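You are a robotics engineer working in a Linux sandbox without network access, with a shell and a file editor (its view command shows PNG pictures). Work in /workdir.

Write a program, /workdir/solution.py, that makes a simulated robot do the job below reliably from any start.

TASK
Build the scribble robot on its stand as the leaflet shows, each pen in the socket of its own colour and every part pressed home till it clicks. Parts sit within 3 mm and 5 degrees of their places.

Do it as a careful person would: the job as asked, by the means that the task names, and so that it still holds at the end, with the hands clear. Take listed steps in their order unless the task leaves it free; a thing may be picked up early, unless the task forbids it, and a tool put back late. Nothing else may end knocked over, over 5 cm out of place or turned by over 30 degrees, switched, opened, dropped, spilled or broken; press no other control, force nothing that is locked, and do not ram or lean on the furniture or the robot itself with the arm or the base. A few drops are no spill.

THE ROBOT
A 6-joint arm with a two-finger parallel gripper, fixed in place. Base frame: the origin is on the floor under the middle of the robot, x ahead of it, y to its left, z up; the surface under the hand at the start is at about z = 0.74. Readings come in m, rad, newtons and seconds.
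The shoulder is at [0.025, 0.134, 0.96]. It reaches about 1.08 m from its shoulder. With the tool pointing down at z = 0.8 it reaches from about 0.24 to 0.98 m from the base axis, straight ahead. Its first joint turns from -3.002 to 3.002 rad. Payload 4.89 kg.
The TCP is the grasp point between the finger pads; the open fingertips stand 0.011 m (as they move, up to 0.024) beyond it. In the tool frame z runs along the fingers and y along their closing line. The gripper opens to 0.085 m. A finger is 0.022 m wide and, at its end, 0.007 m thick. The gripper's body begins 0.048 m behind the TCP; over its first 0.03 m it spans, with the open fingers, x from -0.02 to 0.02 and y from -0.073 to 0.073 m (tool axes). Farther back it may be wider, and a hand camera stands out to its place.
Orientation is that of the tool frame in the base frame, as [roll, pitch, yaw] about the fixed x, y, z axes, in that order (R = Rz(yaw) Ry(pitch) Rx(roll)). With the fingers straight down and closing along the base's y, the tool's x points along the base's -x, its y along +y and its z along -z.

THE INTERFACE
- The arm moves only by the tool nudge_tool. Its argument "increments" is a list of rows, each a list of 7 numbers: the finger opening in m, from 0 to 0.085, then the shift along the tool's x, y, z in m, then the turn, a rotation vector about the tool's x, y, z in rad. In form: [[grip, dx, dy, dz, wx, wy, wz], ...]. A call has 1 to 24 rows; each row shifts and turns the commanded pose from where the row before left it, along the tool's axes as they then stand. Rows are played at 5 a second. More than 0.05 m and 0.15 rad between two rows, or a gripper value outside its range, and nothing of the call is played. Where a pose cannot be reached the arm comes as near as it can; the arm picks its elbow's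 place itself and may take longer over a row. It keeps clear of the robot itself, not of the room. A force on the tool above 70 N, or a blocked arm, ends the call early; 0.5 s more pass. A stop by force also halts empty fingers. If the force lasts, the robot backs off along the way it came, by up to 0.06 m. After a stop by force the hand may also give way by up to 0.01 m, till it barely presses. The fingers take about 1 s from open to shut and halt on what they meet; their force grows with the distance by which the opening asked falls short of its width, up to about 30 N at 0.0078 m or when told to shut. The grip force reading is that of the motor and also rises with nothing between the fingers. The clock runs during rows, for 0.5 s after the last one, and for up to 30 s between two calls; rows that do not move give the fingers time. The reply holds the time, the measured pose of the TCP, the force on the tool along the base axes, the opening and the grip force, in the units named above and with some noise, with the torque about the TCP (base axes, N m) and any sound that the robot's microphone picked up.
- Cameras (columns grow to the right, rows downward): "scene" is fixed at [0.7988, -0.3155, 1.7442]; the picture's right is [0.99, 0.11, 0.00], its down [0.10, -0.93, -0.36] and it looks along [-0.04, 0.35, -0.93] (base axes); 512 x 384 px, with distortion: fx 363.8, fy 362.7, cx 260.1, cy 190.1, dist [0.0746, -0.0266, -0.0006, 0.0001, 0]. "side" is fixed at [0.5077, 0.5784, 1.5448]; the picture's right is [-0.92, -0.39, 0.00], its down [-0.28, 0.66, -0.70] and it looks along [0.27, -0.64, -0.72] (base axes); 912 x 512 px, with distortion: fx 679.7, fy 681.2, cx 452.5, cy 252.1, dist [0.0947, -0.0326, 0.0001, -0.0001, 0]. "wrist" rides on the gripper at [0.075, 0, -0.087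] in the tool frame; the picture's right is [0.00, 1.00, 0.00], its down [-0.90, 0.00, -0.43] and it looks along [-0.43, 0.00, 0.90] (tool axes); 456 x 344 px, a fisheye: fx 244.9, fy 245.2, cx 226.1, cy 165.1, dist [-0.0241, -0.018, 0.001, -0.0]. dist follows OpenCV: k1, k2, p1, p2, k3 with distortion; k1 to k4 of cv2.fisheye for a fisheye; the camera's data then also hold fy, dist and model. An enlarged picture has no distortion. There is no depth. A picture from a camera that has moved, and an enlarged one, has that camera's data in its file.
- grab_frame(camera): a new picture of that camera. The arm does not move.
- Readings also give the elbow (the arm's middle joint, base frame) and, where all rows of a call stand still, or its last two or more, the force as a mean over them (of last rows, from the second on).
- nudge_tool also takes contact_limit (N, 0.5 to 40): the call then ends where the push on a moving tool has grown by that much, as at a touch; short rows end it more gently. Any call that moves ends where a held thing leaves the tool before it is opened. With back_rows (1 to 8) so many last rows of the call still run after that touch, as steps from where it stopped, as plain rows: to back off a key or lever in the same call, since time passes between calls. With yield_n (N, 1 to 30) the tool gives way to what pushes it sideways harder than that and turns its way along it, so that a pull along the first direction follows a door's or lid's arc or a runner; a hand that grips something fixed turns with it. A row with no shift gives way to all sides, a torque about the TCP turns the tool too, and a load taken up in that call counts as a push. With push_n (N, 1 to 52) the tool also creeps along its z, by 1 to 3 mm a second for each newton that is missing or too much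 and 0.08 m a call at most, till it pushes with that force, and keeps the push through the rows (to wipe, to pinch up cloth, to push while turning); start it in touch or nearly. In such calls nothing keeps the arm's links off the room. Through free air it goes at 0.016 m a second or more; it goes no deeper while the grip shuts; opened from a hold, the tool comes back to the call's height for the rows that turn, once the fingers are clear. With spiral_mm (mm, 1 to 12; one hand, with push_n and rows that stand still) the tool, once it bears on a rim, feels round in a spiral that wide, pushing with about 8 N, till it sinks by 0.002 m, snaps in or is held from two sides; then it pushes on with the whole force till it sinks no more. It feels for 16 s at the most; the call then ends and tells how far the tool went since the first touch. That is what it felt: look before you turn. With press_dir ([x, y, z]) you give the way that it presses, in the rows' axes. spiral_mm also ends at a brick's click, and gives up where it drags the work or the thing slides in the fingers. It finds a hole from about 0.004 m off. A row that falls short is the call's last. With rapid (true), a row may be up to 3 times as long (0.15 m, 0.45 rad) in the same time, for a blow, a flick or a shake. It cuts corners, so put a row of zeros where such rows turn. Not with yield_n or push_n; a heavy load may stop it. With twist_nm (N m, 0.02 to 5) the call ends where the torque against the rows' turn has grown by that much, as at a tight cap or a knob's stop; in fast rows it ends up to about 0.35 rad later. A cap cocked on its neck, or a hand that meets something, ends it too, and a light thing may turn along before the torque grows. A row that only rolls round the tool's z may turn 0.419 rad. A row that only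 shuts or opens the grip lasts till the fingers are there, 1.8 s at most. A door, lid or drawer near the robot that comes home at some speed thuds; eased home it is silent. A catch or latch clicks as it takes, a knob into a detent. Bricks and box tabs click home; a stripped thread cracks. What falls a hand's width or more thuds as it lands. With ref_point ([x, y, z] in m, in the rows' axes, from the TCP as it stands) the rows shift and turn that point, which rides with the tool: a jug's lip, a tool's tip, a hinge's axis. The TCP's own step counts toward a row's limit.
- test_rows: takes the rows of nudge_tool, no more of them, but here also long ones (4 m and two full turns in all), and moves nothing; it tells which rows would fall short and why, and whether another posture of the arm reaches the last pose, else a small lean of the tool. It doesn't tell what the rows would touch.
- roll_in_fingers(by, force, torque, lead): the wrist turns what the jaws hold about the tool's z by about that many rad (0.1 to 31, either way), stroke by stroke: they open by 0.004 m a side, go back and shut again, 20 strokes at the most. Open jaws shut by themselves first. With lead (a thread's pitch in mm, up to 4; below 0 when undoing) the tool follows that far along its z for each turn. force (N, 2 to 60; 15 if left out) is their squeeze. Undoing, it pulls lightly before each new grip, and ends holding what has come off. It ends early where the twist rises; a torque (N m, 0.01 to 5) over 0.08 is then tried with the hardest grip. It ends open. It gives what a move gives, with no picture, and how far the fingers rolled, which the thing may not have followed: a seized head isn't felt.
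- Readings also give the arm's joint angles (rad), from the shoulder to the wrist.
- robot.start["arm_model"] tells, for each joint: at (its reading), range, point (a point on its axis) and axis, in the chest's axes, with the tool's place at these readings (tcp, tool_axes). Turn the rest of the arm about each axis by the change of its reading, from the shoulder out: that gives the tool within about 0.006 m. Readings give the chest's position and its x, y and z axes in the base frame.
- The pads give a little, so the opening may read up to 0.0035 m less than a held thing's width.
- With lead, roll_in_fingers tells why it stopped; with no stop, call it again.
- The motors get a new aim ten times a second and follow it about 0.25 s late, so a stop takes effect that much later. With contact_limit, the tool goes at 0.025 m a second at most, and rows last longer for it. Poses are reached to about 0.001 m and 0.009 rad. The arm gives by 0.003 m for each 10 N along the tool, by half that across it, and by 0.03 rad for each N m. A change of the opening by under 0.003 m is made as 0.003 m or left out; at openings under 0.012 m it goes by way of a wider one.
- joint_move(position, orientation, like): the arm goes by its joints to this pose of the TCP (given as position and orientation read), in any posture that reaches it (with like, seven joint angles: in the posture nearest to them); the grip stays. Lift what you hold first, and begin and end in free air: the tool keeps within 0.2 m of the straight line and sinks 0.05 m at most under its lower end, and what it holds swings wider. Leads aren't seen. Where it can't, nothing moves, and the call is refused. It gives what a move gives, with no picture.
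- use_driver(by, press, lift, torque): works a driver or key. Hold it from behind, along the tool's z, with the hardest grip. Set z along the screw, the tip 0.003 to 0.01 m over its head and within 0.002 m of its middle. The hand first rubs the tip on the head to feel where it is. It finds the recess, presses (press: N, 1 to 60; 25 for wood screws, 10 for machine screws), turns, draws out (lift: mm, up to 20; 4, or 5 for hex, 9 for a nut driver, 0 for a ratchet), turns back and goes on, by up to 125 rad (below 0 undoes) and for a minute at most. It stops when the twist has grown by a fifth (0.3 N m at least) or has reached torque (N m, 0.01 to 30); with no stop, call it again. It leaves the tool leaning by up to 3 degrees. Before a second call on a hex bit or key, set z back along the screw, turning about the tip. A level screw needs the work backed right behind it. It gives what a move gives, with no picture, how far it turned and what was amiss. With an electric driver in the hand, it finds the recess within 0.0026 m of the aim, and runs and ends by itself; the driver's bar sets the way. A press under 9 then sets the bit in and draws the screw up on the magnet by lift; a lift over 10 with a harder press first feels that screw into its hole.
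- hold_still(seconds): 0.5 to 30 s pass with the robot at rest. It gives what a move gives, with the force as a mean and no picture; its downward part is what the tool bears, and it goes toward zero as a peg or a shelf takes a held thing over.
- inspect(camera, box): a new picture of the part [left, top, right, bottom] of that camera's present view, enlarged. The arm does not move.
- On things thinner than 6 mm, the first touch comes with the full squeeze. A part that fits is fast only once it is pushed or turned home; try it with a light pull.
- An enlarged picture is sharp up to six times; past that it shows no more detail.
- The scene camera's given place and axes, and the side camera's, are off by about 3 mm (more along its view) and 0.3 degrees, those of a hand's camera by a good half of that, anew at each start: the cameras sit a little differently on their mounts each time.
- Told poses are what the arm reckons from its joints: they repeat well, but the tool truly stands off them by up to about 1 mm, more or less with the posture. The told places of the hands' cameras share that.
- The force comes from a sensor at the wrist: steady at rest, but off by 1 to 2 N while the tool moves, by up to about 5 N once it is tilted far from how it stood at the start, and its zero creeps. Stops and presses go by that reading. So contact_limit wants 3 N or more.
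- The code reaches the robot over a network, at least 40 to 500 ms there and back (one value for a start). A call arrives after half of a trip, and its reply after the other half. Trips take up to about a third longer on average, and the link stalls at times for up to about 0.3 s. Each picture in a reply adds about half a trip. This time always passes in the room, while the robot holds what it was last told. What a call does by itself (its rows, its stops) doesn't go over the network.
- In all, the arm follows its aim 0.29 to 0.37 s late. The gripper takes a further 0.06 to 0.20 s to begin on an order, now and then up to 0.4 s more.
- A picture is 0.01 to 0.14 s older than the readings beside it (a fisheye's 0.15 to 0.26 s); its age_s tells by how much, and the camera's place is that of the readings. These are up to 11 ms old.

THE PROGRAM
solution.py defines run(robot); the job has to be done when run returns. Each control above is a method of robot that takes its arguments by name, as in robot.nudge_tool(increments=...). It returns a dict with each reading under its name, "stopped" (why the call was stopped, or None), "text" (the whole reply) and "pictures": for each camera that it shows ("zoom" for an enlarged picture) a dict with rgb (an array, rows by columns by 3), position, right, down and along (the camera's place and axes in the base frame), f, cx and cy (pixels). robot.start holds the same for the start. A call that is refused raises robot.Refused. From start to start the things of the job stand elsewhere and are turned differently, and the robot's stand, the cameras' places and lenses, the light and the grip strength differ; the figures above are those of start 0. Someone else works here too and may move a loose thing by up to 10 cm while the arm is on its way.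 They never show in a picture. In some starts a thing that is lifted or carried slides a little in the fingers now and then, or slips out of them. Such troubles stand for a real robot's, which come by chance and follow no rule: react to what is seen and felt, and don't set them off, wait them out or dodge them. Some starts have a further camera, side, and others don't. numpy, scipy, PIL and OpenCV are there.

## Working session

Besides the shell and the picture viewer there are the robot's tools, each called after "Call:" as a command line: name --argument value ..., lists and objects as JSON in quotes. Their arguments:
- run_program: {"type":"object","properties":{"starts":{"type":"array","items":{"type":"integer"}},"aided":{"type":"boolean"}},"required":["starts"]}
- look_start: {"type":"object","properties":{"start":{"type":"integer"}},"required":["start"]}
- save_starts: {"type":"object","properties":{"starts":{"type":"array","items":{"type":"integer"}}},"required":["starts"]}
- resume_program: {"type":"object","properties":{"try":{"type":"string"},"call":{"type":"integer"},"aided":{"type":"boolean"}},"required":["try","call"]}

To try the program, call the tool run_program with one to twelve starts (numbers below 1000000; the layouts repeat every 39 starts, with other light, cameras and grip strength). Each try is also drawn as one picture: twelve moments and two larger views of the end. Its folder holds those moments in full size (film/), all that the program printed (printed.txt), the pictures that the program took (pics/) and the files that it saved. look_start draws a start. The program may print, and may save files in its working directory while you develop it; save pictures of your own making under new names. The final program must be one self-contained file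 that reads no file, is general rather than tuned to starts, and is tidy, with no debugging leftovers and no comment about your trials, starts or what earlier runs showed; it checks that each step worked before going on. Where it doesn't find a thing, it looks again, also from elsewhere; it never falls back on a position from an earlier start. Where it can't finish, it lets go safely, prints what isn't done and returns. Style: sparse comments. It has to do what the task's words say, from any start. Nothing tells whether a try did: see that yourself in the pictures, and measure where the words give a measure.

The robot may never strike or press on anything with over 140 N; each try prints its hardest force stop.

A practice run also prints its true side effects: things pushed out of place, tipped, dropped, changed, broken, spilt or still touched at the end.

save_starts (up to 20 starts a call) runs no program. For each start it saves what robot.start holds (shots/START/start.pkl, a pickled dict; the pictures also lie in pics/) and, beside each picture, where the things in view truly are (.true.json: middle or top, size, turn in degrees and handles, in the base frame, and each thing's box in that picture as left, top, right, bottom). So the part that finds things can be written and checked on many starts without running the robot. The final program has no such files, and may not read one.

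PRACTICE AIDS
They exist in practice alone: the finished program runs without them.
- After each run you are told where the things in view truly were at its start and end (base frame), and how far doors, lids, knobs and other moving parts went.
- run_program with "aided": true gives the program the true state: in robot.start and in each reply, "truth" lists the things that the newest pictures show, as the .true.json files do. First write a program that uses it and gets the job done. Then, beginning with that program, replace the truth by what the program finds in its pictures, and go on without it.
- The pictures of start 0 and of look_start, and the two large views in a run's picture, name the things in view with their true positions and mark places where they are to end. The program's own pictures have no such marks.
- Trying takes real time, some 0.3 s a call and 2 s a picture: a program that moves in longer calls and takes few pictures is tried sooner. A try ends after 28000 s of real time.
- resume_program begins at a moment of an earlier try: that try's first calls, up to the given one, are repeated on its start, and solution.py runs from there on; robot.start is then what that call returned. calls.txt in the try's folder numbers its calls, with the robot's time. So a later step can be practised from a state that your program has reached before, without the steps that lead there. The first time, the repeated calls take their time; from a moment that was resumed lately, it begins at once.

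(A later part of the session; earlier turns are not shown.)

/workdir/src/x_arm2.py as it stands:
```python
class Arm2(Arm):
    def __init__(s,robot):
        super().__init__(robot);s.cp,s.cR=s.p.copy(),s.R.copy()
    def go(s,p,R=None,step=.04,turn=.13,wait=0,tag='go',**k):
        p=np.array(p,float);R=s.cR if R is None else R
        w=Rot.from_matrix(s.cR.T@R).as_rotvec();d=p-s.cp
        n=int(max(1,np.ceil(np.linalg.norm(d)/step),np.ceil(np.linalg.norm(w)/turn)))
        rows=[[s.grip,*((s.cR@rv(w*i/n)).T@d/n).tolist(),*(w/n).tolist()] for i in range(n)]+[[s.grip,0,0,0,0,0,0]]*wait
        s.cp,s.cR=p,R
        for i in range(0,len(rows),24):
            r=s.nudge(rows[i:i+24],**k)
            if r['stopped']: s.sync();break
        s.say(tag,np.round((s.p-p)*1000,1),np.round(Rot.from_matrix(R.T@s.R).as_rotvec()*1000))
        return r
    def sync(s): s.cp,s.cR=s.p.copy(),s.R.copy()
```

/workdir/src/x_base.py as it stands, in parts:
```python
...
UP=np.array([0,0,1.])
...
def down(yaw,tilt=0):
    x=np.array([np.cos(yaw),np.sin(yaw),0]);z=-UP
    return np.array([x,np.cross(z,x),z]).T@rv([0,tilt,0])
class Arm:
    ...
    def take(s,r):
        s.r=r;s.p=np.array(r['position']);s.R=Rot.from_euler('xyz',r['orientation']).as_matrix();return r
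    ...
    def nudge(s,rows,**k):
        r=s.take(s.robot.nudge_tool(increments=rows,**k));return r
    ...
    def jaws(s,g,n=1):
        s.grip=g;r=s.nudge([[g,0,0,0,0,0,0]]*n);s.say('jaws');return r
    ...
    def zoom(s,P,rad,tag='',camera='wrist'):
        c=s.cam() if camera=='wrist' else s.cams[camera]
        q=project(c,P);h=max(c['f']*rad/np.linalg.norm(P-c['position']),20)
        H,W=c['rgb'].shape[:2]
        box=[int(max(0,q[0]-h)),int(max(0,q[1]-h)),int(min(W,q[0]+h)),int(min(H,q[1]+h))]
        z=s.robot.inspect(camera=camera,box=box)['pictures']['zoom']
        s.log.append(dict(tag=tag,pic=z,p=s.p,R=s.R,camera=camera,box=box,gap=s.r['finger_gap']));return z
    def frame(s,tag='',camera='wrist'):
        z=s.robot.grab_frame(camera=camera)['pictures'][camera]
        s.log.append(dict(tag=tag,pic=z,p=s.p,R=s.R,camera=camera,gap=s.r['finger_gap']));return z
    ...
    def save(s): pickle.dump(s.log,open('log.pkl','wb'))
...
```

```bash
cd /workdir; cat > src/x_kin.py <<'E'
class Kin:
    def __init__(s,start):
        m=start['arm_model'];C=np.array(start['chest axes']).T;o=np.array(start['chest position'])
        s.use=[i for i,a in enumerate(m['axis']) if np.linalg.norm(a)>.5]
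        s.at=np.array(m['at'])[s.use];s.lim=np.array(m['range'])[s.use]
        s.pt=np.array(m['point'])[s.use]@C.T+o;s.ax=np.array(m['axis'])[s.use]@C.T;s.ax/=np.linalg.norm(s.ax,axis=1,keepdims=True)
        s.p0=np.array(start['position']);s.R0=Rot.from_euler('xyz',start['orientation']).as_matrix()
    def fk(s,q):
        R,t=np.eye(3),np.zeros(3);P=[];A=[]
        for Ri,a,c in zip(Rot.from_rotvec(s.ax*(q-s.at)[:,None]).as_matrix(),s.ax,s.pt):
            P.append(R@c+t);A.append(R@a);t=t+R@(c-Ri@c);R=R@Ri
        return R@s.p0+t,R@s.R0,np.array(P),np.array(A)
    def ik(s,p,R,q=None):
        q=s.at.copy() if q is None else q.copy()
        for i in range(60):
            pp,RR,P,A=s.fk(q);e=np.r_[p-pp,.3*Rot.from_matrix(R@RR.T).as_rotvec()]
            if np.linalg.norm(e)<2e-4: break
            J=np.c_[np.cross(A,pp-P),.3*A].T;d=J.T@np.linalg.solve(J@J.T+1e-4*np.eye(6),e)
            q+=d*min(1,.4/np.abs(d).max());q[2]=max(q[2],.05)
        else: return None
        q[5]=(q[5]+np.pi)%(2*np.pi)-np.pi
        return q if (q>s.lim[:,0]+.05).all() and (q<s.lim[:,1]-.05).all() and q[2]>.3 else None
E
cat > src/e5.py <<'E'
def run(robot):
    a=Arm2(robot);K=Kin(robot.start)
    a.say=lambda *x:None
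    T0=robot.start['truth']
    c=np.mean([x['centre'] for x in T0[:10]],0)
    uv0=np.array([(-245,25),(-245,-95),(-245,85),(-245,-35),(160,-90),(239.6,-90),(165,0),(240,5),(-165,-70),(-165,0)]).mean(0)
    o=c-(uv0[0]*U+uv0[1]*V)/1000;o[2]=0
    B=lambda u,v,z:o+(u*U+v*V+z*UP)/1000
    home=[x['centre'] for x in T0]
    def note(tag,i):
        r=a.r;t=r['truth'];x=t[i] if len(t)>=10 else None
        ex=[l[:150] for l in r['text'].split('\n') if l.split(':')[0] not in ('time_s','position','orientation','contact_force','moment','finger_gap','finger_force','joint angles','elbow','chest position','chest axes',"joints allow a turn about the tool's z of",'mean force')]
        print(tag,'t',r['time_s'],'rel',x and np.round(a.R.T@(x['centre']-a.p)*1000),x and (x['centre'],x['yaw'],x['tilt']),'z %.1f'%(a.p[2]*1000),r['contact_force'],r['finger_gap'],r['finger_force'],ex)
    a.go([*a.p[:2],1.03],down(np.pi*1.4));a.go(B(0,0,1000),down(YAW))
    jobs=[(4,0,15.5,(0,0),824,13),(5,-9.3,11.5,(0,0),841.5,7),(7,0,13,(0,-52),825,10),(8,0,11.5,(54,0),824,9),(9,0,11.5,(-54,0),824,9),(6,0,26,(0,50),824,20),
          (3,0,82,(-42,42),766,70),(2,0,82,(42,42),766,70),(1,0,82,(42,-42),766,70),(0,0,82,(-42,-42),766,70)]
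    for i,du,tip,to,z0,depth in jobs:
        nm=T0[i]['name'];print('=====',nm)
        g=np.array(a.r['truth'][i]['centre'])+du*U/1000;g[2]=.765+tip/1000
        for tilt in np.arange(0,.7,.07):
            R=down(YAW,tilt);off=-R[:,2]*.0235+UP*.011*np.sin(tilt)*.7
            if all(K.ik(g+off+UP*h,R) is not None for h in (0,.06)): break
        print('tilt',tilt)
        a.grip=.034;p=g+off
        hi=.99 if 'pen' in nm else .90
        q=np.array([*p[:2],hi]) if tilt==0 else p+UP*.06-R[:,2]*.03
        a.go(q,R);note('over',i);a.go(p+UP*.03,R);a.go(p,R,contact_limit=6);note('down',i)
        if np.abs(np.array(a.r['truth'][i]['centre'])-home[i]).max()>.002: print('MOVED',home[i],a.r['truth'][i])
        a.jaws(0,2);note('shut',i)
        a.go(a.cp+UP*.02,R,step=.005);note('lift',i)
        if a.r['finger_gap']>.005: a.go(q,R);note('up',i)
        z=(z0+tip)/1000+off[2];P=B(*to,0)+off;P[2]=z
        if a.r['finger_gap']>.005: a.go([*P[:2],max(a.cp[2],z+depth/1000+.02)],R);note('carry',i)
        if a.r['finger_gap']>.005: a.go(P+UP*(depth+5)/1000,R,wait=1);note('hover',i)
        if a.r['finger_gap']<.005:
            print('DROPPED');a.take(robot.hold_still(seconds=2));note('after',i);print(a.r['truth'][i]);a.frame(nm);a.frame(nm,'scene');a.sync();a.go(a.cp+UP*.02);continue
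        a.zoom(a.p+a.R[:,2]*(.04 if 'pen' in nm else .015),.05 if 'pen' in nm else .03,nm)
        a.go(P,R,contact_limit=5);note('touch %.1f'%((a.p[2]-z)*1000),i)
        d=(a.R.T@-UP).tolist()
        a.nudge([[0,0,0,0,0,0,0]]*8,push_n=28,press_dir=d,spiral_mm=3);a.sync();note('press %.1f'%((a.p[2]-z)*1000),i)
        a.nudge([[0,0,0,0,0,0,0]]*1);note('zero',i)
        a.jaws(.03,2);note('open',i);a.sync();a.go(a.cp+UP*.04);note('left',i);a.go([*a.cp[:2],max(.93,a.cp[2])],R)
    print('moved',[(x['name'],x['centre'],h) for x,h in zip(a.r['truth'][10:],home[10:])])
    a.save()
E
cat src/x_base.py src/x_arm2.py src/x_kin.py src/e5.py > solution.py
```

```text
(no output)
```

Call:
run_program --starts '[28]' --aided true

```text
start 28: the program ran to its end; ended at 334 s after 153 calls; force stops 0; side effects: none; picture: runs/009_start28/film.png
truly, at the start (base frame, m): red felt pen middle [0.7, 0.233, 0.819], turned -45.0 degrees; blue felt pen middle [0.616, 0.148, 0.819], turned -45.0 degrees; green felt pen middle [0.743, 0.276, 0.819], turned -45.0 degrees; purple felt pen middle [0.658, 0.191, 0.819], turned -45.0 degrees; shaker motor middle [0.905, -0.134, 0.782], turned -45.0 degrees; off-centre weight middle [0.961, -0.19, 0.781], turned -45.0 degrees; teal block battery middle [0.972, -0.074, 0.789], turned -45.0 degrees; plug-in switch middle [1.029, -0.124, 0.78], turned -45.0 degrees; plug-in lamp middle [0.689, 0.11, 0.783], turned -45.0 degrees; plug-in lamp middle [0.739, 0.159, 0.783], turned -45.0 degrees
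truly, at the end (base frame, m): red felt pen middle [0.795, 0.044, 0.82], turned -44.0 degrees; blue felt pen middle [0.853, -0.017, 0.82], turned -48.0 degrees; green felt pen middle [0.914, 0.041, 0.82], turned -53.0 degrees; purple felt pen middle [0.856, 0.102, 0.82], turned -50.0 degrees; shaker motor middle [0.854, 0.042, 0.841], turned -47.0 degrees; off-centre weight middle [0.861, 0.035, 0.857], turned -48.0 degrees; teal block battery middle [0.894, 0.073, 0.854], turned -47.0 degrees; plug-in switch middle [0.817, 0.007, 0.839], turned -48.0 degrees; plug-in lamp middle [0.891, 0.003, 0.842], turned -53.0 degrees; plug-in lamp middle [0.84, 0.082, 0.831], turned -113.0 degrees; round deck middle [0.854, 0.042, 0.829], turned -47.0 degrees; scribble robot board middle [0.849, 0.035, 0.782], turned -45.0 degrees; scribble robot leaflet middle [1.095, 0.218, 0.873], turned -44.0 degrees
 -0.4] 0.0161 34.5 []
hover t 283.4 rel [-1. -0. 52.] ([0.855, -0.016, 0.895], -45.0, 0) z 946.5 [0.4, 0.1, -0.1] 0.0161 34.6 []
touch 62.3 t 285.8 rel [ 1. -0. 52.] ([0.857, -0.017, 0.882], -45.0, 2) z 933.8 [0.9, -0.7, -1.2] 0.0161 34.8 ["stopped in row 1: the force on the tool changed by as much as was asked; the commanded pose now lies on the row's line, as far along as the tool got"]
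press -0.2 t 293.2 rel [ 0. -1. 51.] ([0.857, -0.017, 0.82], -45.0, 0) z 871.3 [1.4, 0.4, 3.9] 0.0161 35.0 ['the tool went since the first touch: [0.0007, -0.0006, -0.0376]', 'heard: snap', 'stopped in row 8: it sank and bears again, or is held from two sides; the commanded pose is now the measured one']
zero t 294.4 rel [ 0. -1. 51.] ([0.857, -0.017, 0.82], -45.0, 0) z 871.3 [0.9, 0.3, 2.8] 0.0161 34.9 []
open t 296.3 rel [-1. -0. 50.] ([0.856, -0.017, 0.82], -45.0, 0) z 870.2 [0.1, -0.2, -0.3] 0.0304 0.2 []
left t 297.7 rel [-0.  0. 90.] ([0.856, -0.017, 0.82], -45.0, 0) z 910.3 [0.7, 0.2, -0.7] 0.0304 0.0 []
===== red felt pen
tilt 0.0
over t 301.6 rel [ -0.   0. 171.] ([0.7, 0.233, 0.819], -45.0, 0) z 990.4 [0.6, 0.0, -0.9] 0.0343 0.0 []
down t 305.4 rel [-0.  0. 52.] ([0.7, 0.233, 0.819], -45.0, 0) z 871.0 [0.6, -0.3, 0.1] 0.0343 0.1 []
shut t 307.3 rel [-0.  0. 52.] ([0.7, 0.233, 0.819], -45.0, 0) z 870.9 [0.4, 0.2, 0.0] 0.0161 34.6 []
lift t 309.3 rel [-0.  0. 52.] ([0.7, 0.233, 0.839], -45.0, 0) z 891.2 [0.6, 0.0, -1.2] 0.0161 34.4 []
up t 310.9 rel [-0.  0. 52.] ([0.7, 0.233, 0.938], -45.0, 0) z 990.0 [0.1, 0.1, -1.1] 0.0161 35.0 []
carry t 313.2 rel [-0. -0. 52.] ([0.797, 0.043, 0.939], -45.0, 0) z 990.9 [0.0, 0.3, -0.3] 0.0161 35.0 []
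hover t 314.8 rel [-0. -0. 52.] ([0.797, 0.043, 0.895], -45.0, 0) z 946.9 [0.1, 0.2, -0.7] 0.0161 34.5 []
touch 1.6 t 319.5 rel [ 0.  0. 52.] ([0.797, 0.042, 0.821], -45.0, 0) z 873.1 [-0.4, -1.0, 2.0] 0.0161 34.9 []
press 0.0 t 328.4 rel [ 0.  0. 52.] ([0.796, 0.044, 0.82], -44.0, 2) z 871.5 [1.5, -0.1, 1.5] 0.0161 34.9 ['the tool went since the first touch: [-0.0032, 0.0014, -0.0013]', 'heard: snap', 'stopped in row 8: it sank and bears again, or is held from two sides; the commanded pose is now the measured one']
zero t 329.6 rel [-0.  1. 52.] ([0.795, 0.044, 0.82], -44.0, 2) z 871.5 [0.8, -0.1, 0.3] 0.0161 34.7 []
open t 331.2 rel [-1.  1. 51.] ([0.795, 0.044, 0.82], -44.0, 0) z 870.6 [0.6, -0.2, -0.8] 0.0304 0.2 []
left t 332.7 rel [-1.  2. 91.] ([0.795, 0.044, 0.82], -44.0, 0) z 910.9 [0.3, 0.1, -0.7] 0.0304 0.0 []
moved []
```

```bash
cd /workdir; cat runs/009_start28/printed.txt | tr -s ' ' | cut -c1-330 | head -80
```

```text
===== shaker motor
tilt 0.0
over t 8.7 rel [ -0. -0. 118.] ([0.905, -0.134, 0.782], -45.0, 0) z 899.8 [0.5, -0.5, -0.7] 0.0341 0.0 []
down t 12.5 rel [-0. -0. 22.] ([0.905, -0.134, 0.782], -45.0, 0) z 803.8 [0.9, -0.4, 0.3] 0.0341 0.0 []
shut t 14.3 rel [-0. -0. 22.] ([0.905, -0.134, 0.782], -45.0, 0) z 804.1 [0.4, 0.1, 0.7] 0.0147 34.7 []
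lift t 16.3 rel [-0. -0. 21.] ([0.905, -0.134, 0.802], -45.0, 0) z 823.4 [0.4, 0.1, -0.5] 0.0147 34.4 []
up t 17.8 rel [-0. -0. 22.] ([0.905, -0.134, 0.877], -45.0, 0) z 899.2 [0.7, -0.6, -1.0] 0.0147 34.7 []
carry t 19.8 rel [ 1. -0. 24.] ([0.856, 0.042, 0.876], -45.0, 0) z 900.0 [0.3, -0.1, -0.1] 0.0147 34.4 []
hover t 21.2 rel [ 0. -0. 23.] ([0.856, 0.042, 0.858], -45.0, 0) z 881.0 [0.4, -0.2, -0.3] 0.0147 34.8 []
touch 11.2 t 23.4 rel [ 1. 0. 23.] ([0.856, 0.042, 0.851], -45.0, 0) z 874.2 [0.7, 0.0, -1.0] 0.0147 34.7 ["stopped in row 1: the force on the tool changed by as much as was asked; the commanded pose now lies on the row's line, as far along as the tool got"]
press 1.2 t 32.5 rel [ 0. -0. 23.] ([0.855, 0.042, 0.841], -43.0, 1) z 864.2 [0.3, 0.7, 1.4] 0.0152 34.3 ['the tool went since the first touch: [-0.0016, -0.0011, -0.0016]', 'heard: snap', 'stopped in row 8: it sank and bears again, or is held from two sides; the commanded pose is now the measured one']
zero t 33.8 rel [ 0. -0. 23.] ([0.855, 0.042, 0.841], -43.0, 1) z 864.3 [0.2, 0.6, -0.8] 0.0152 34.9 []
open t 35.6 rel [ 0. -0. 23.] ([0.855, 0.042, 0.841], -43.0, 0) z 864.3 [-0.1, 0.4, -0.3] 0.0299 0.1 []
left t 37.0 rel [-0. 2. 63.] ([0.855, 0.042, 0.841], -43.0, 0) z 904.2 [-0.1, 0.3, -0.5] 0.0299 0.1 []
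===== off-centre weight
tilt 0.07
over t 40.6 rel [ 5. -0. 110.] ([0.961, -0.19, 0.781], -45.0, 0) z 890.5 [0.0, -0.2, -0.4] 0.0341 0.0 []
down t 44.4 rel [ 9. 0. 20.] ([0.961, -0.19, 0.781], -45.0, 0) z 800.0 [0.6, 0.2, -0.5] 0.0341 0.0 []
shut t 46.5 rel [ 9. 0. 20.] ([0.961, -0.19, 0.781], -44.0, 0) z 799.9 [0.0, 0.0, -0.9] 0.0121 34.7 []
lift t 48.5 rel [ 9. -0. 20.] ([0.962, -0.19, 0.801], -44.0, 0) z 819.9 [0.4, 0.1, -0.9] 0.0121 35.4 []
up t 49.9 rel [10. 0. 20.] ([0.96, -0.189, 0.871], -44.0, 0) z 890.0 [0.0, -0.6, -1.3] 0.0121 34.7 []
carry t 52.4 rel [ 9. -0. 20.] ([0.862, 0.036, 0.884], -44.0, 0) z 903.3 [0.3, -0.3, -1.2] 0.0121 35.5 []
hover t 53.7 rel [10. -1. 20.] ([0.863, 0.036, 0.87], -44.0, 0) z 889.0 [1.1, 0.4, -0.2] 0.0121 34.6 []
touch 5.1 t 55.9 rel [ 9. -0. 20.] ([0.862, 0.036, 0.863], -44.0, 0) z 882.1 [-0.2, -0.5, 0.3] 0.0121 34.5 ["stopped in row 1: the force on the tool changed by as much as was asked; the commanded pose now lies on the row's line, as far along as the tool got"]
press -1.2 t 59.4 rel [10. -0. 20.] ([0.862, 0.035, 0.857], -44.0, 0) z 875.8 [0.6, 0.2, 3.2] 0.0121 34.4 ['the tool went since the first touch: [-0.0008, -0.0007, -0.0067]', 'heard: snap', 'stopped in row 8: it sank and bears again, or is held from two sides; the commanded pose is now the measured one']
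zero t 60.7 rel [10. -0. 20.] ([0.862, 0.035, 0.857], -44.0, 0) z 875.8 [0.3, 0.1, 1.9] 0.0121 34.8 []
open t 62.5 rel [10. -0. 19.] ([0.862, 0.035, 0.857], -44.0, 0) z 874.9 [0.6, 0.1, -0.5] 0.0304 0.0 []
left t 64.0 rel [ 6. 1. 59.] ([0.862, 0.035, 0.857], -44.0, 0) z 915.3 [0.6, 0.0, -1.1] 0.0304 0.0 []
===== plug-in switch
tilt 0.35000000000000003
over t 67.4 rel [-20. -1. 110.] ([1.029, -0.124, 0.78], -45.0, 0) z 890.4 [0.0, -0.6, -1.0] 0.0343 0.1 []
down t 71.1 rel [-0. -1. 24.] ([1.029, -0.124, 0.78], -45.0, 0) z 802.3 [0.2, -0.2, -0.7] 0.0343 0.0 []
shut t 73.1 rel [-1. -0. 24.] ([1.029, -0.124, 0.78], -45.0, 1) z 802.6 [1.0, 0.5, 0.0] 0.0161 34.7 []
lift t 75.1 rel [-1. -0. 24.] ([1.029, -0.124, 0.8], -45.0, 1) z 822.6 [0.2, -0.2, -2.0] 0.0161 35.1 []
up t 76.6 rel [-1. -0. 24.] ([1.021, -0.116, 0.868], -45.0, 1) z 890.7 [0.2, 0.0, -1.1] 0.0161 35.2 []
carry t 79.8 rel [-2. 0. 27.] ([0.819, 0.005, 0.867], -45.0, 0) z 893.4 [1.3, -1.1, -0.9] 0.0161 34.8 []
hover t 81.2 rel [-2. -0. 28.] ([0.82, 0.005, 0.851], -45.0, 0) z 877.9 [-0.1, -0.3, -0.9] 0.0161 35.4 []
touch 11.5 t 83.3 rel [-2. 0. 27.] ([0.819, 0.005, 0.848], -45.0, 0) z 874.2 [1.0, -0.3, -1.2] 0.0161 34.6 ["stopped in row 1: the force on the tool changed by as much as was asked; the commanded pose now lies on the row's line, as far along as the tool got"]
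press 2.6 t 87.8 rel [-2. 1. 27.] ([0.819, 0.004, 0.839], -45.0, 1) z 865.3 [0.5, 0.2, 0.5] 0.0161 34.6 ['the tool went since the first touch: [-0.0003, 0.0, -0.0081]', 'heard: snap', 'stopped in row 8: it sank and bears again, or is held from two sides; the commanded pose is now the measured one']
zero t 89.0 rel [-2. -0. 28.] ([0.82, 0.004, 0.839], -45.0, 1) z 865.6 [1.0, 0.4, -0.9] 0.0161 35.3 []
open t 92.0 rel [-2. -0. 28.] ([0.82, 0.004, 0.839], -45.0, 0) z 865.6 [0.7, 0.2, -0.8] 0.0297 0.0 []
left t 93.4 rel [-16. -0. 65.] ([0.82, 0.004, 0.839], -45.0, 0) z 905.0 [0.3, -0.2, -1.2] 0.0299 0.1 []
===== plug-in lamp
tilt 0.0
over t 96.7 rel [ -0. 1. 117.] ([0.689, 0.11, 0.783], -45.0, 0) z 899.7 [0.6, 0.1, -0.7] 0.0337 0.0 []
down t 100.3 rel [ 0. 1. 17.] ([0.689, 0.11, 0.783], -45.0, 0) z 799.8 [0.2, -0.3, 0.1] 0.0337 0.0 []
shut t 102.4 rel [ 1. -0. 17.] ([0.69, 0.11, 0.783], -45.0, 0) z 800.1 [-1.0, -2.0, 0.9] 0.0141 34.9 []
lift t 104.5 rel [ 1. -0. 17.] ([0.69, 0.11, 0.802], -45.0, 0) z 819.4 [0.4, 0.1, -1.1] 0.0141 34.8 []
up t 106.1 rel [ 0. 0. 18.] ([0.689, 0.11, 0.882], -45.0, 0) z 900.1 [0.6, -0.3, -1.1] 0.0141 34.8 []
carry t 108.4 rel [ 1. 0. 18.] ([0.895, 0.004, 0.882], -45.0, 0) z 900.1 [0.3, 0.0, -0.6] 0.0141 34.8 []
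hover t 109.9 rel [ 0. 0. 17.] ([0.894, 0.004, 0.856], -45.0, 0) z 873.2 [0.6, -0.4, -0.6] 0.0141 34.6 []
touch 1.2 t 112.3 rel [ 0. 1. 17.] ([0.894, 0.004, 0.843], -45.0, 0) z 860.2 [0.7, 0.3, -0.1] 0.0141 34.8 ["stopped in row 1: the force on the tool changed by as much as was asked; the commanded pose now lies on the row's line, as far along as the tool got"]
press 0.1 t 121.2 rel [ 0. -0. 17.] ([0.897, 0.01, 0.842], -45.0, 1) z 859.1 [-0.4, 0.2, 0.8] 0.0141 34.8 ['the tool went since the first touch: [0.0024, 0.0061, -0.0012]', 'heard: snap', 'stopped in row 8: it sank and bears again, or is held from two sides; the commanded pose is now the measured one']
zero t 122.4 rel [ 0. -0. 17.] ([0.897, 0.01, 0.842], -45.0, 1) z 859.3 [0.3, -0.4, -1.1] 0.0141 34.9 []
open t 124.4 rel [ 0. -0. 17.] ([0.897, 0.01, 0.842], -45.0, 0) z 859.2 [0.2, -0.2, -0.4] 0.0304 0.1 []
left t 125.8 rel [-1. -0. 58.] ([0.897, 0.01, 0.842], -45.0, 0) z 899.8 [0.2, 0.1, -1.3] 0.0304 0.0 []
===== plug-in lamp
tilt 0.0
over t 129.3 rel [ -1. 0. 118.] ([0.739, 0.159, 0.783], -45.0, 0) z 900.8 [0.7, -0.2, -0.7] 0.0343 0.0 []
down t 133.0 rel [-0. 1. 17.] ([0.739, 0.159, 0.783], -45.0, 0) z 800.3 [0.4, -0.1, -0.6] 0.0343 0.0 []
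shut t 135.1 rel [-0. 0. 17.] ([0.739, 0.159, 0.783], -45.0, 0) z 800.3 [-0.1, -1.0, -0.2] 0.0141 35.2 []
lift t 137.1 rel [-1. -0. 18.] ([0.739, 0.16, 0.803], -45.0, 0) z 820.6 [0.5, 0.0, -1.1] 0.0141 34.9 []
up t 138.8 rel [-0. -1. 17.] ([0.739, 0.16, 0.883], -45.0, 0) z 900.5 [0.1, -0.4, -1.7] 0.0141 35.4 []
carry t 140.4 rel [-0. -0. 17.] ([0.818, 0.081, 0.883], -45.0, 0) z 900.4 [0.4, -0.2, -0.8] 0.0141 34.7 []
hover t 141.8 rel [-1. -0. 18.] ([0.818, 0.081, 0.856], -45.0, 0) z 873.6 [0.4, 0.0, -0.3] 0.0141 34.7 []
touch 9.9 t 143.9 rel [-0. -0. 18.] ([0.818, 0.081, 0.851], -45.0, 0) z 868.9 [0.3, -0.4, 0.3] 0.0141 34.9 ["stopped in row 1: the force on the tool changed by as much as was asked; the commanded pose now lies on the row's line, as far along as the tool got"]
press 0.1 t 150.0 rel [-1. -1. 18.] ([0.82, 0.083, 0.841], -45.0, 1) z 859.1 [-0.1, 0.5, 2.8] 0.0141 35.3 ['the tool went since the first touch: [0.0021, 0.002, -0.0098]', 'stopped in row 8: it sank and bears again, or is held from two sides; the commanded pose is now the measured one']
zero t 151.2 rel [-1. -1. 18.] ([0.82, 0.083, 0.841], -45.0, 1) z 859.1 [0.1, 0.6, 2.6] 0.0141 35.1 []
open t 153.2 rel [ 13. -10. 27.] ([0.836, 0.08, 0.831], -109.0, 91) z 858.0 [0.9, -0.3, 0.4] 0.0304 0.1 []
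left t 154.7 rel [12. -9. 67.] ([0.835, 0.08, 0.831], -104.0, 90) z 898.4 [0.2, 0.3, -0.6] 0.0304 0.1 []
===== teal block battery
tilt 0.07
over t 158.1 rel [ -4. 1. 116.] ([0.972, -0.074, 0.789], -45.0, 0) z 904.7 [0.6, -0.5, -0.6] 0.0343 0.0 []
down t 161.7 rel [-0. 1. 27.] ([0.972, -0.074, 0.789], -45.0, 0) z 815.6 [0.0, -0.7, -0.4] 0.0343 0.0 []
shut t 163.6 rel [ 1. -0. 26.] ([0.973, -0.074, 0.789], -45.0, 1) z 815.0 [0.1, -1.1, -0.7] 0.0176 34.8 []
lift t 165.7 rel [ 1. 0. 26.] ([0.973, -0.074, 0.81], -45.0, 1) z 835.5 [0.3, 0.4, -1.8] 0.0172 34.7 []
up t 167.1 rel [ 0. 1. 26.] ([0.971, -0.073, 0.878], -45.0, 1) z 904.4 [0.5, -0.1, -2.1] 0.0172 34.7 []
carry t 169.2 rel [-0. 0. 26.] ([0.892, 0.078, 0.888], -45.0, 1) z 914.3 [0.7, -0.3, -0.7] 0.0172 34.3 []
hover t 170.6 rel [-0. -0. 26.] ([0.892, 0.078, 0.874], -45.0, 0) z 899.7 [0.4, -0.2, -0.2] 0.0172 34.7 []
touch 20.3 t 172.8 rel [ 0. -1. 26.] ([0.893, 0.078, 0.868], -45.0, 0) z 894.3 [0.4, -0.5, 0.8] 0.0172 34.5 ["stopped in row 1: the force on the tool changed by as much as was asked; the commanded pose now lies on the row's line, as far along as the tool got"]
```

```bash
cd /workdir && ls -la . src runs && cat src/x_base.py src/x_arm2.py src/x_kin.py
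```

```text
.:
total 68
drwxr-xr-x  8 agent agent 4096 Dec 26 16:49 .
drwxr-xr-x 22 root  root  4096 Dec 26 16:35 ..
-rw-r--r--  1 agent agent  447 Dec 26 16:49 deckfit.pkl
-rw-r--r--  1 agent agent 2215 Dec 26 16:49 fitdeck.py
-rw-r--r--  1 agent agent 2475 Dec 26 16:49 fitparts.py
-rw-r--r--  1 agent agent  731 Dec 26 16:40 mont.py
-rw-r--r--  1 agent agent 1207 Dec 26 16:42 ortho0.py
drwxr-xr-x  2 agent agent 4096 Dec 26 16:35 pics
drwxr-xr-x  9 agent agent 4096 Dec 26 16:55 runs
drwxr-xr-x 41 agent agent 4096 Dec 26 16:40 shots
-rw-r--r--  1 agent agent  472 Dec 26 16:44 show.py
-rw-r--r--  1 agent agent 9202 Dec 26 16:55 solution.py
drwxr-xr-x  2 agent agent 4096 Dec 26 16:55 src
drwxr-xr-x  3 agent agent 4096 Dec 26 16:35 start0
drwxr-xr-x  2 agent agent 4096 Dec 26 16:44 v

runs:
total 36
drwxr-xr-x 9 agent agent 4096 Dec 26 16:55 .
drwxr-xr-x 8 agent agent 4096 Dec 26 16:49 ..
drwxr-xr-x 3 agent agent 4096 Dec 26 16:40 003_start36
drwxr-xr-x 4 agent agent 4096 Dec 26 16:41 004_start0
drwxr-xr-x 4 agent agent 4096 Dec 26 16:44 005_start24
drwxr-xr-x 4 agent agent 4096 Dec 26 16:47 006_start24
drwxr-xr-x 4 agent agent 4096 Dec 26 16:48 007_start24
drwxr-xr-x 4 agent agent 4096 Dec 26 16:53 008_start24
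drwxr-xr-x 4 agent agent 4096 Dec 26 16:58 009_start28

src:
total 48
drwxr-xr-x 2 agent agent 4096 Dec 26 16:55 .
drwxr-xr-x 8 agent agent 4096 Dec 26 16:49 ..
-rw-r--r-- 1 agent agent 1163 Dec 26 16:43 e1.py
-rw-r--r-- 1 agent agent 1350 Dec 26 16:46 e2.py
-rw-r--r-- 1 agent agent 1155 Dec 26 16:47 e3.py
-rw-r--r-- 1 agent agent 1699 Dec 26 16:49 e4.py
-rw-r--r-- 1 agent agent 3184 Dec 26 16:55 e5.py
-rw-r--r-- 1 agent agent  797 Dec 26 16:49 x_arm2.py
-rw-r--r-- 1 agent agent 3889 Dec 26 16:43 x_base.py
-rw-r--r-- 1 agent agent 5003 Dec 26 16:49 x_fit.py
-rw-r--r-- 1 agent agent 1332 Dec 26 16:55 x_kin.py
import pickle
import numpy as np, cv2
from scipy.spatial.transform import Rotation as Rot
np.set_printoptions(precision=4,suppress=True,linewidth=200)
UP=np.array([0,0,1.])
def rv(v): return Rot.from_rotvec(v).as_matrix()
def axes(c): return np.array([c['right'],c['down'],c['along']],float).T
def project(c,P):
    q=(np.asarray(P)-c['position'])@axes(c)
    x,y=q[...,0]/q[...,2],q[...,1]/q[...,2]
    if c.get('model')=='fisheye':
        r=np.hypot(x,y)+1e-12;t=np.arctan(r);k=c['dist']
        s=t*(1+k[0]*t**2+k[1]*t**4+k[2]*t**6+k[3]*t**8)/r;x,y=x*s,y*s
    elif 'dist' in c:
        k1,k2,p1,p2,k3=c['dist'];r2=x*x+y*y;s=1+k1*r2+k2*r2*r2+k3*r2**3
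        x,y=x*s+2*p1*x*y+p2*(r2+2*x*x),y*s+p1*(r2+2*y*y)+2*p2*x*y
    return np.stack([c['f']*x+c['cx'],c.get('fy',c['f'])*y+c['cy']],-1)
def down(yaw,tilt=0):
    x=np.array([np.cos(yaw),np.sin(yaw),0]);z=-UP
    return np.array([x,np.cross(z,x),z]).T@rv([0,tilt,0])
class Arm:
    def __init__(s,robot):
        s.robot=robot;s.grip=.085;s.take(robot.start);s.log=[]
        s.wrist=robot.grab_frame(camera='wrist')['pictures']['wrist']
        s.mp=s.R.T@(s.wrist['position']-s.p);s.mR=s.R.T@axes(s.wrist)
        s.cams=robot.start['pictures']
    def take(s,r):
        s.r=r;s.p=np.array(r['position']);s.R=Rot.from_euler('xyz',r['orientation']).as_matrix();return r
    def rows(s,p,R,step=.04,turn=.13):
        w=Rot.from_matrix(s.R.T@R).as_rotvec();d=p-s.p
        n=int(max(1,np.ceil(np.linalg.norm(d)/step),np.ceil(np.linalg.norm(w)/turn)))
        return [[s.grip,*((s.R@rv(w*i/n)).T@d/n).tolist(),*(w/n).tolist()] for i in range(n)]
    def nudge(s,rows,**k):
        r=s.take(s.robot.nudge_tool(increments=rows,**k));return r
    def go(s,p,R=None,step=.04,turn=.13,**k):
        p=np.array(p,float);R=s.R if R is None else R
        rows=s.rows(p,R,step,turn)
        for i in range(0,len(rows),24):
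            r=s.nudge(rows[i:i+24],**k)
            if r['stopped']: break
        s.say('go err',(s.p-p)*1000,Rot.from_matrix(R.T@s.R).as_rotvec())
        return r
    def say(s,*a):
        r=s.r
        extra=[l for l in r['text'].split('\n') if l.split(':')[0] not in ('time_s','position','orientation','contact_force','moment','finger_gap','finger_force','joint angles','elbow','chest position','chest axes',"joints allow a turn about the tool's z of")]
        print(*a,'| t',r['time_s'],'p',s.p,'F',r['contact_force'],'M',r['moment'],'gap',r['finger_gap'],r['finger_force'],r['stopped'],extra)
    def jaws(s,g,n=1):
        s.grip=g;r=s.nudge([[g,0,0,0,0,0,0]]*n);s.say('jaws');return r
    def cam(s):
        c=dict(s.wrist);A=s.R@s.mR
        c.update(position=s.p+s.R@s.mp,right=A[:,0],down=A[:,1],along=A[:,2]);return c
    def zoom(s,P,rad,tag='',camera='wrist'):
        c=s.cam() if camera=='wrist' else s.cams[camera]
        q=project(c,P);h=max(c['f']*rad/np.linalg.norm(P-c['position']),20)
        H,W=c['rgb'].shape[:2]
        box=[int(max(0,q[0]-h)),int(max(0,q[1]-h)),int(min(W,q[0]+h)),int(min(H,q[1]+h))]
        z=s.robot.inspect(camera=camera,box=box)['pictures']['zoom']
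        s.log.append(dict(tag=tag,pic=z,p=s.p,R=s.R,camera=camera,box=box,gap=s.r['finger_gap']));return z
    def frame(s,tag='',camera='wrist'):
        z=s.robot.grab_frame(camera=camera)['pictures'][camera]
        s.log.append(dict(tag=tag,pic=z,p=s.p,R=s.R,camera=camera,gap=s.r['finger_gap']));return z
    def aim(s,P,R,dist,off=(0,0)):
        A=R@s.mR;d=A@np.array([off[0],off[1],1]);d/=np.linalg.norm(d)
        return s.go(P-d*dist-R@s.mp,R)
    def save(s): pickle.dump(s.log,open('log.pkl','wb'))
U=np.array([1,-1,0])/2**.5;V=np.array([1,1,0])/2**.5;YAW=-np.pi/4
def origin(robot):
    t=robot.start['truth']
    t=t['things'] if isinstance(t,dict) else t
    m=[x for x in t if x['name']=='shaker motor'][0]
    o=np.array(m['centre'])-.16*U+.09*V
    a,b=np.round(o@U/.05-.0)*0,0
    o[2]=0;return o
class Arm2(Arm):
    def __init__(s,robot):
        super().__init__(robot);s.cp,s.cR=s.p.copy(),s.R.copy()
    def go(s,p,R=None,step=.04,turn=.13,wait=0,tag='go',**k):
        p=np.array(p,float);R=s.cR if R is None else R
        w=Rot.from_matrix(s.cR.T@R).as_rotvec();d=p-s.cp
        n=int(max(1,np.ceil(np.linalg.norm(d)/step),np.ceil(np.linalg.norm(w)/turn)))
        rows=[[s.grip,*((s.cR@rv(w*i/n)).T@d/n).tolist(),*(w/n).tolist()] for i in range(n)]+[[s.grip,0,0,0,0,0,0]]*wait
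        s.cp,s.cR=p,R
        for i in range(0,len(rows),24):
            r=s.nudge(rows[i:i+24],**k)
            if r['stopped']: s.sync();break
        s.say(tag,np.round((s.p-p)*1000,1),np.round(Rot.from_matrix(R.T@s.R).as_rotvec()*1000))
        return r
    def sync(s): s.cp,s.cR=s.p.copy(),s.R.copy()
class Kin:
    def __init__(s,start):
        m=start['arm_model'];C=np.array(start['chest axes']).T;o=np.array(start['chest position'])
        s.use=[i for i,a in enumerate(m['axis']) if np.linalg.norm(a)>.5]
        s.at=np.array(m['at'])[s.use];s.lim=np.array(m['range'])[s.use]
        s.pt=np.array(m['point'])[s.use]@C.T+o;s.ax=np.array(m['axis'])[s.use]@C.T;s.ax/=np.linalg.norm(s.ax,axis=1,keepdims=True)
        s.p0=np.array(start['position']);s.R0=Rot.from_euler('xyz',start['orientation']).as_matrix()
    def fk(s,q):
        R,t=np.eye(3),np.zeros(3);P=[];A=[]
        for Ri,a,c in zip(Rot.from_rotvec(s.ax*(q-s.at)[:,None]).as_matrix(),s.ax,s.pt):
            P.append(R@c+t);A.append(R@a);t=t+R@(c-Ri@c);R=R@Ri
        return R@s.p0+t,R@s.R0,np.array(P),np.array(A)
    def ik(s,p,R,q=None):
        q=s.at.copy() if q is None else q.copy()
        for i in range(60):
            pp,RR,P,A=s.fk(q);e=np.r_[p-pp,.3*Rot.from_matrix(R@RR.T).as_rotvec()]
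            if np.linalg.norm(e)<2e-4: break
            J=np.c_[np.cross(A,pp-P),.3*A].T;d=J.T@np.linalg.solve(J@J.T+1e-4*np.eye(6),e)
            q+=d*min(1,.4/np.abs(d).max());q[2]=max(q[2],.05)
        else: return None
        q[5]=(q[5]+np.pi)%(2*np.pi)-np.pi
        return q if (q>s.lim[:,0]+.05).all() and (q<s.lim[:,1]-.05).all() and q[2]>.3 else None
```

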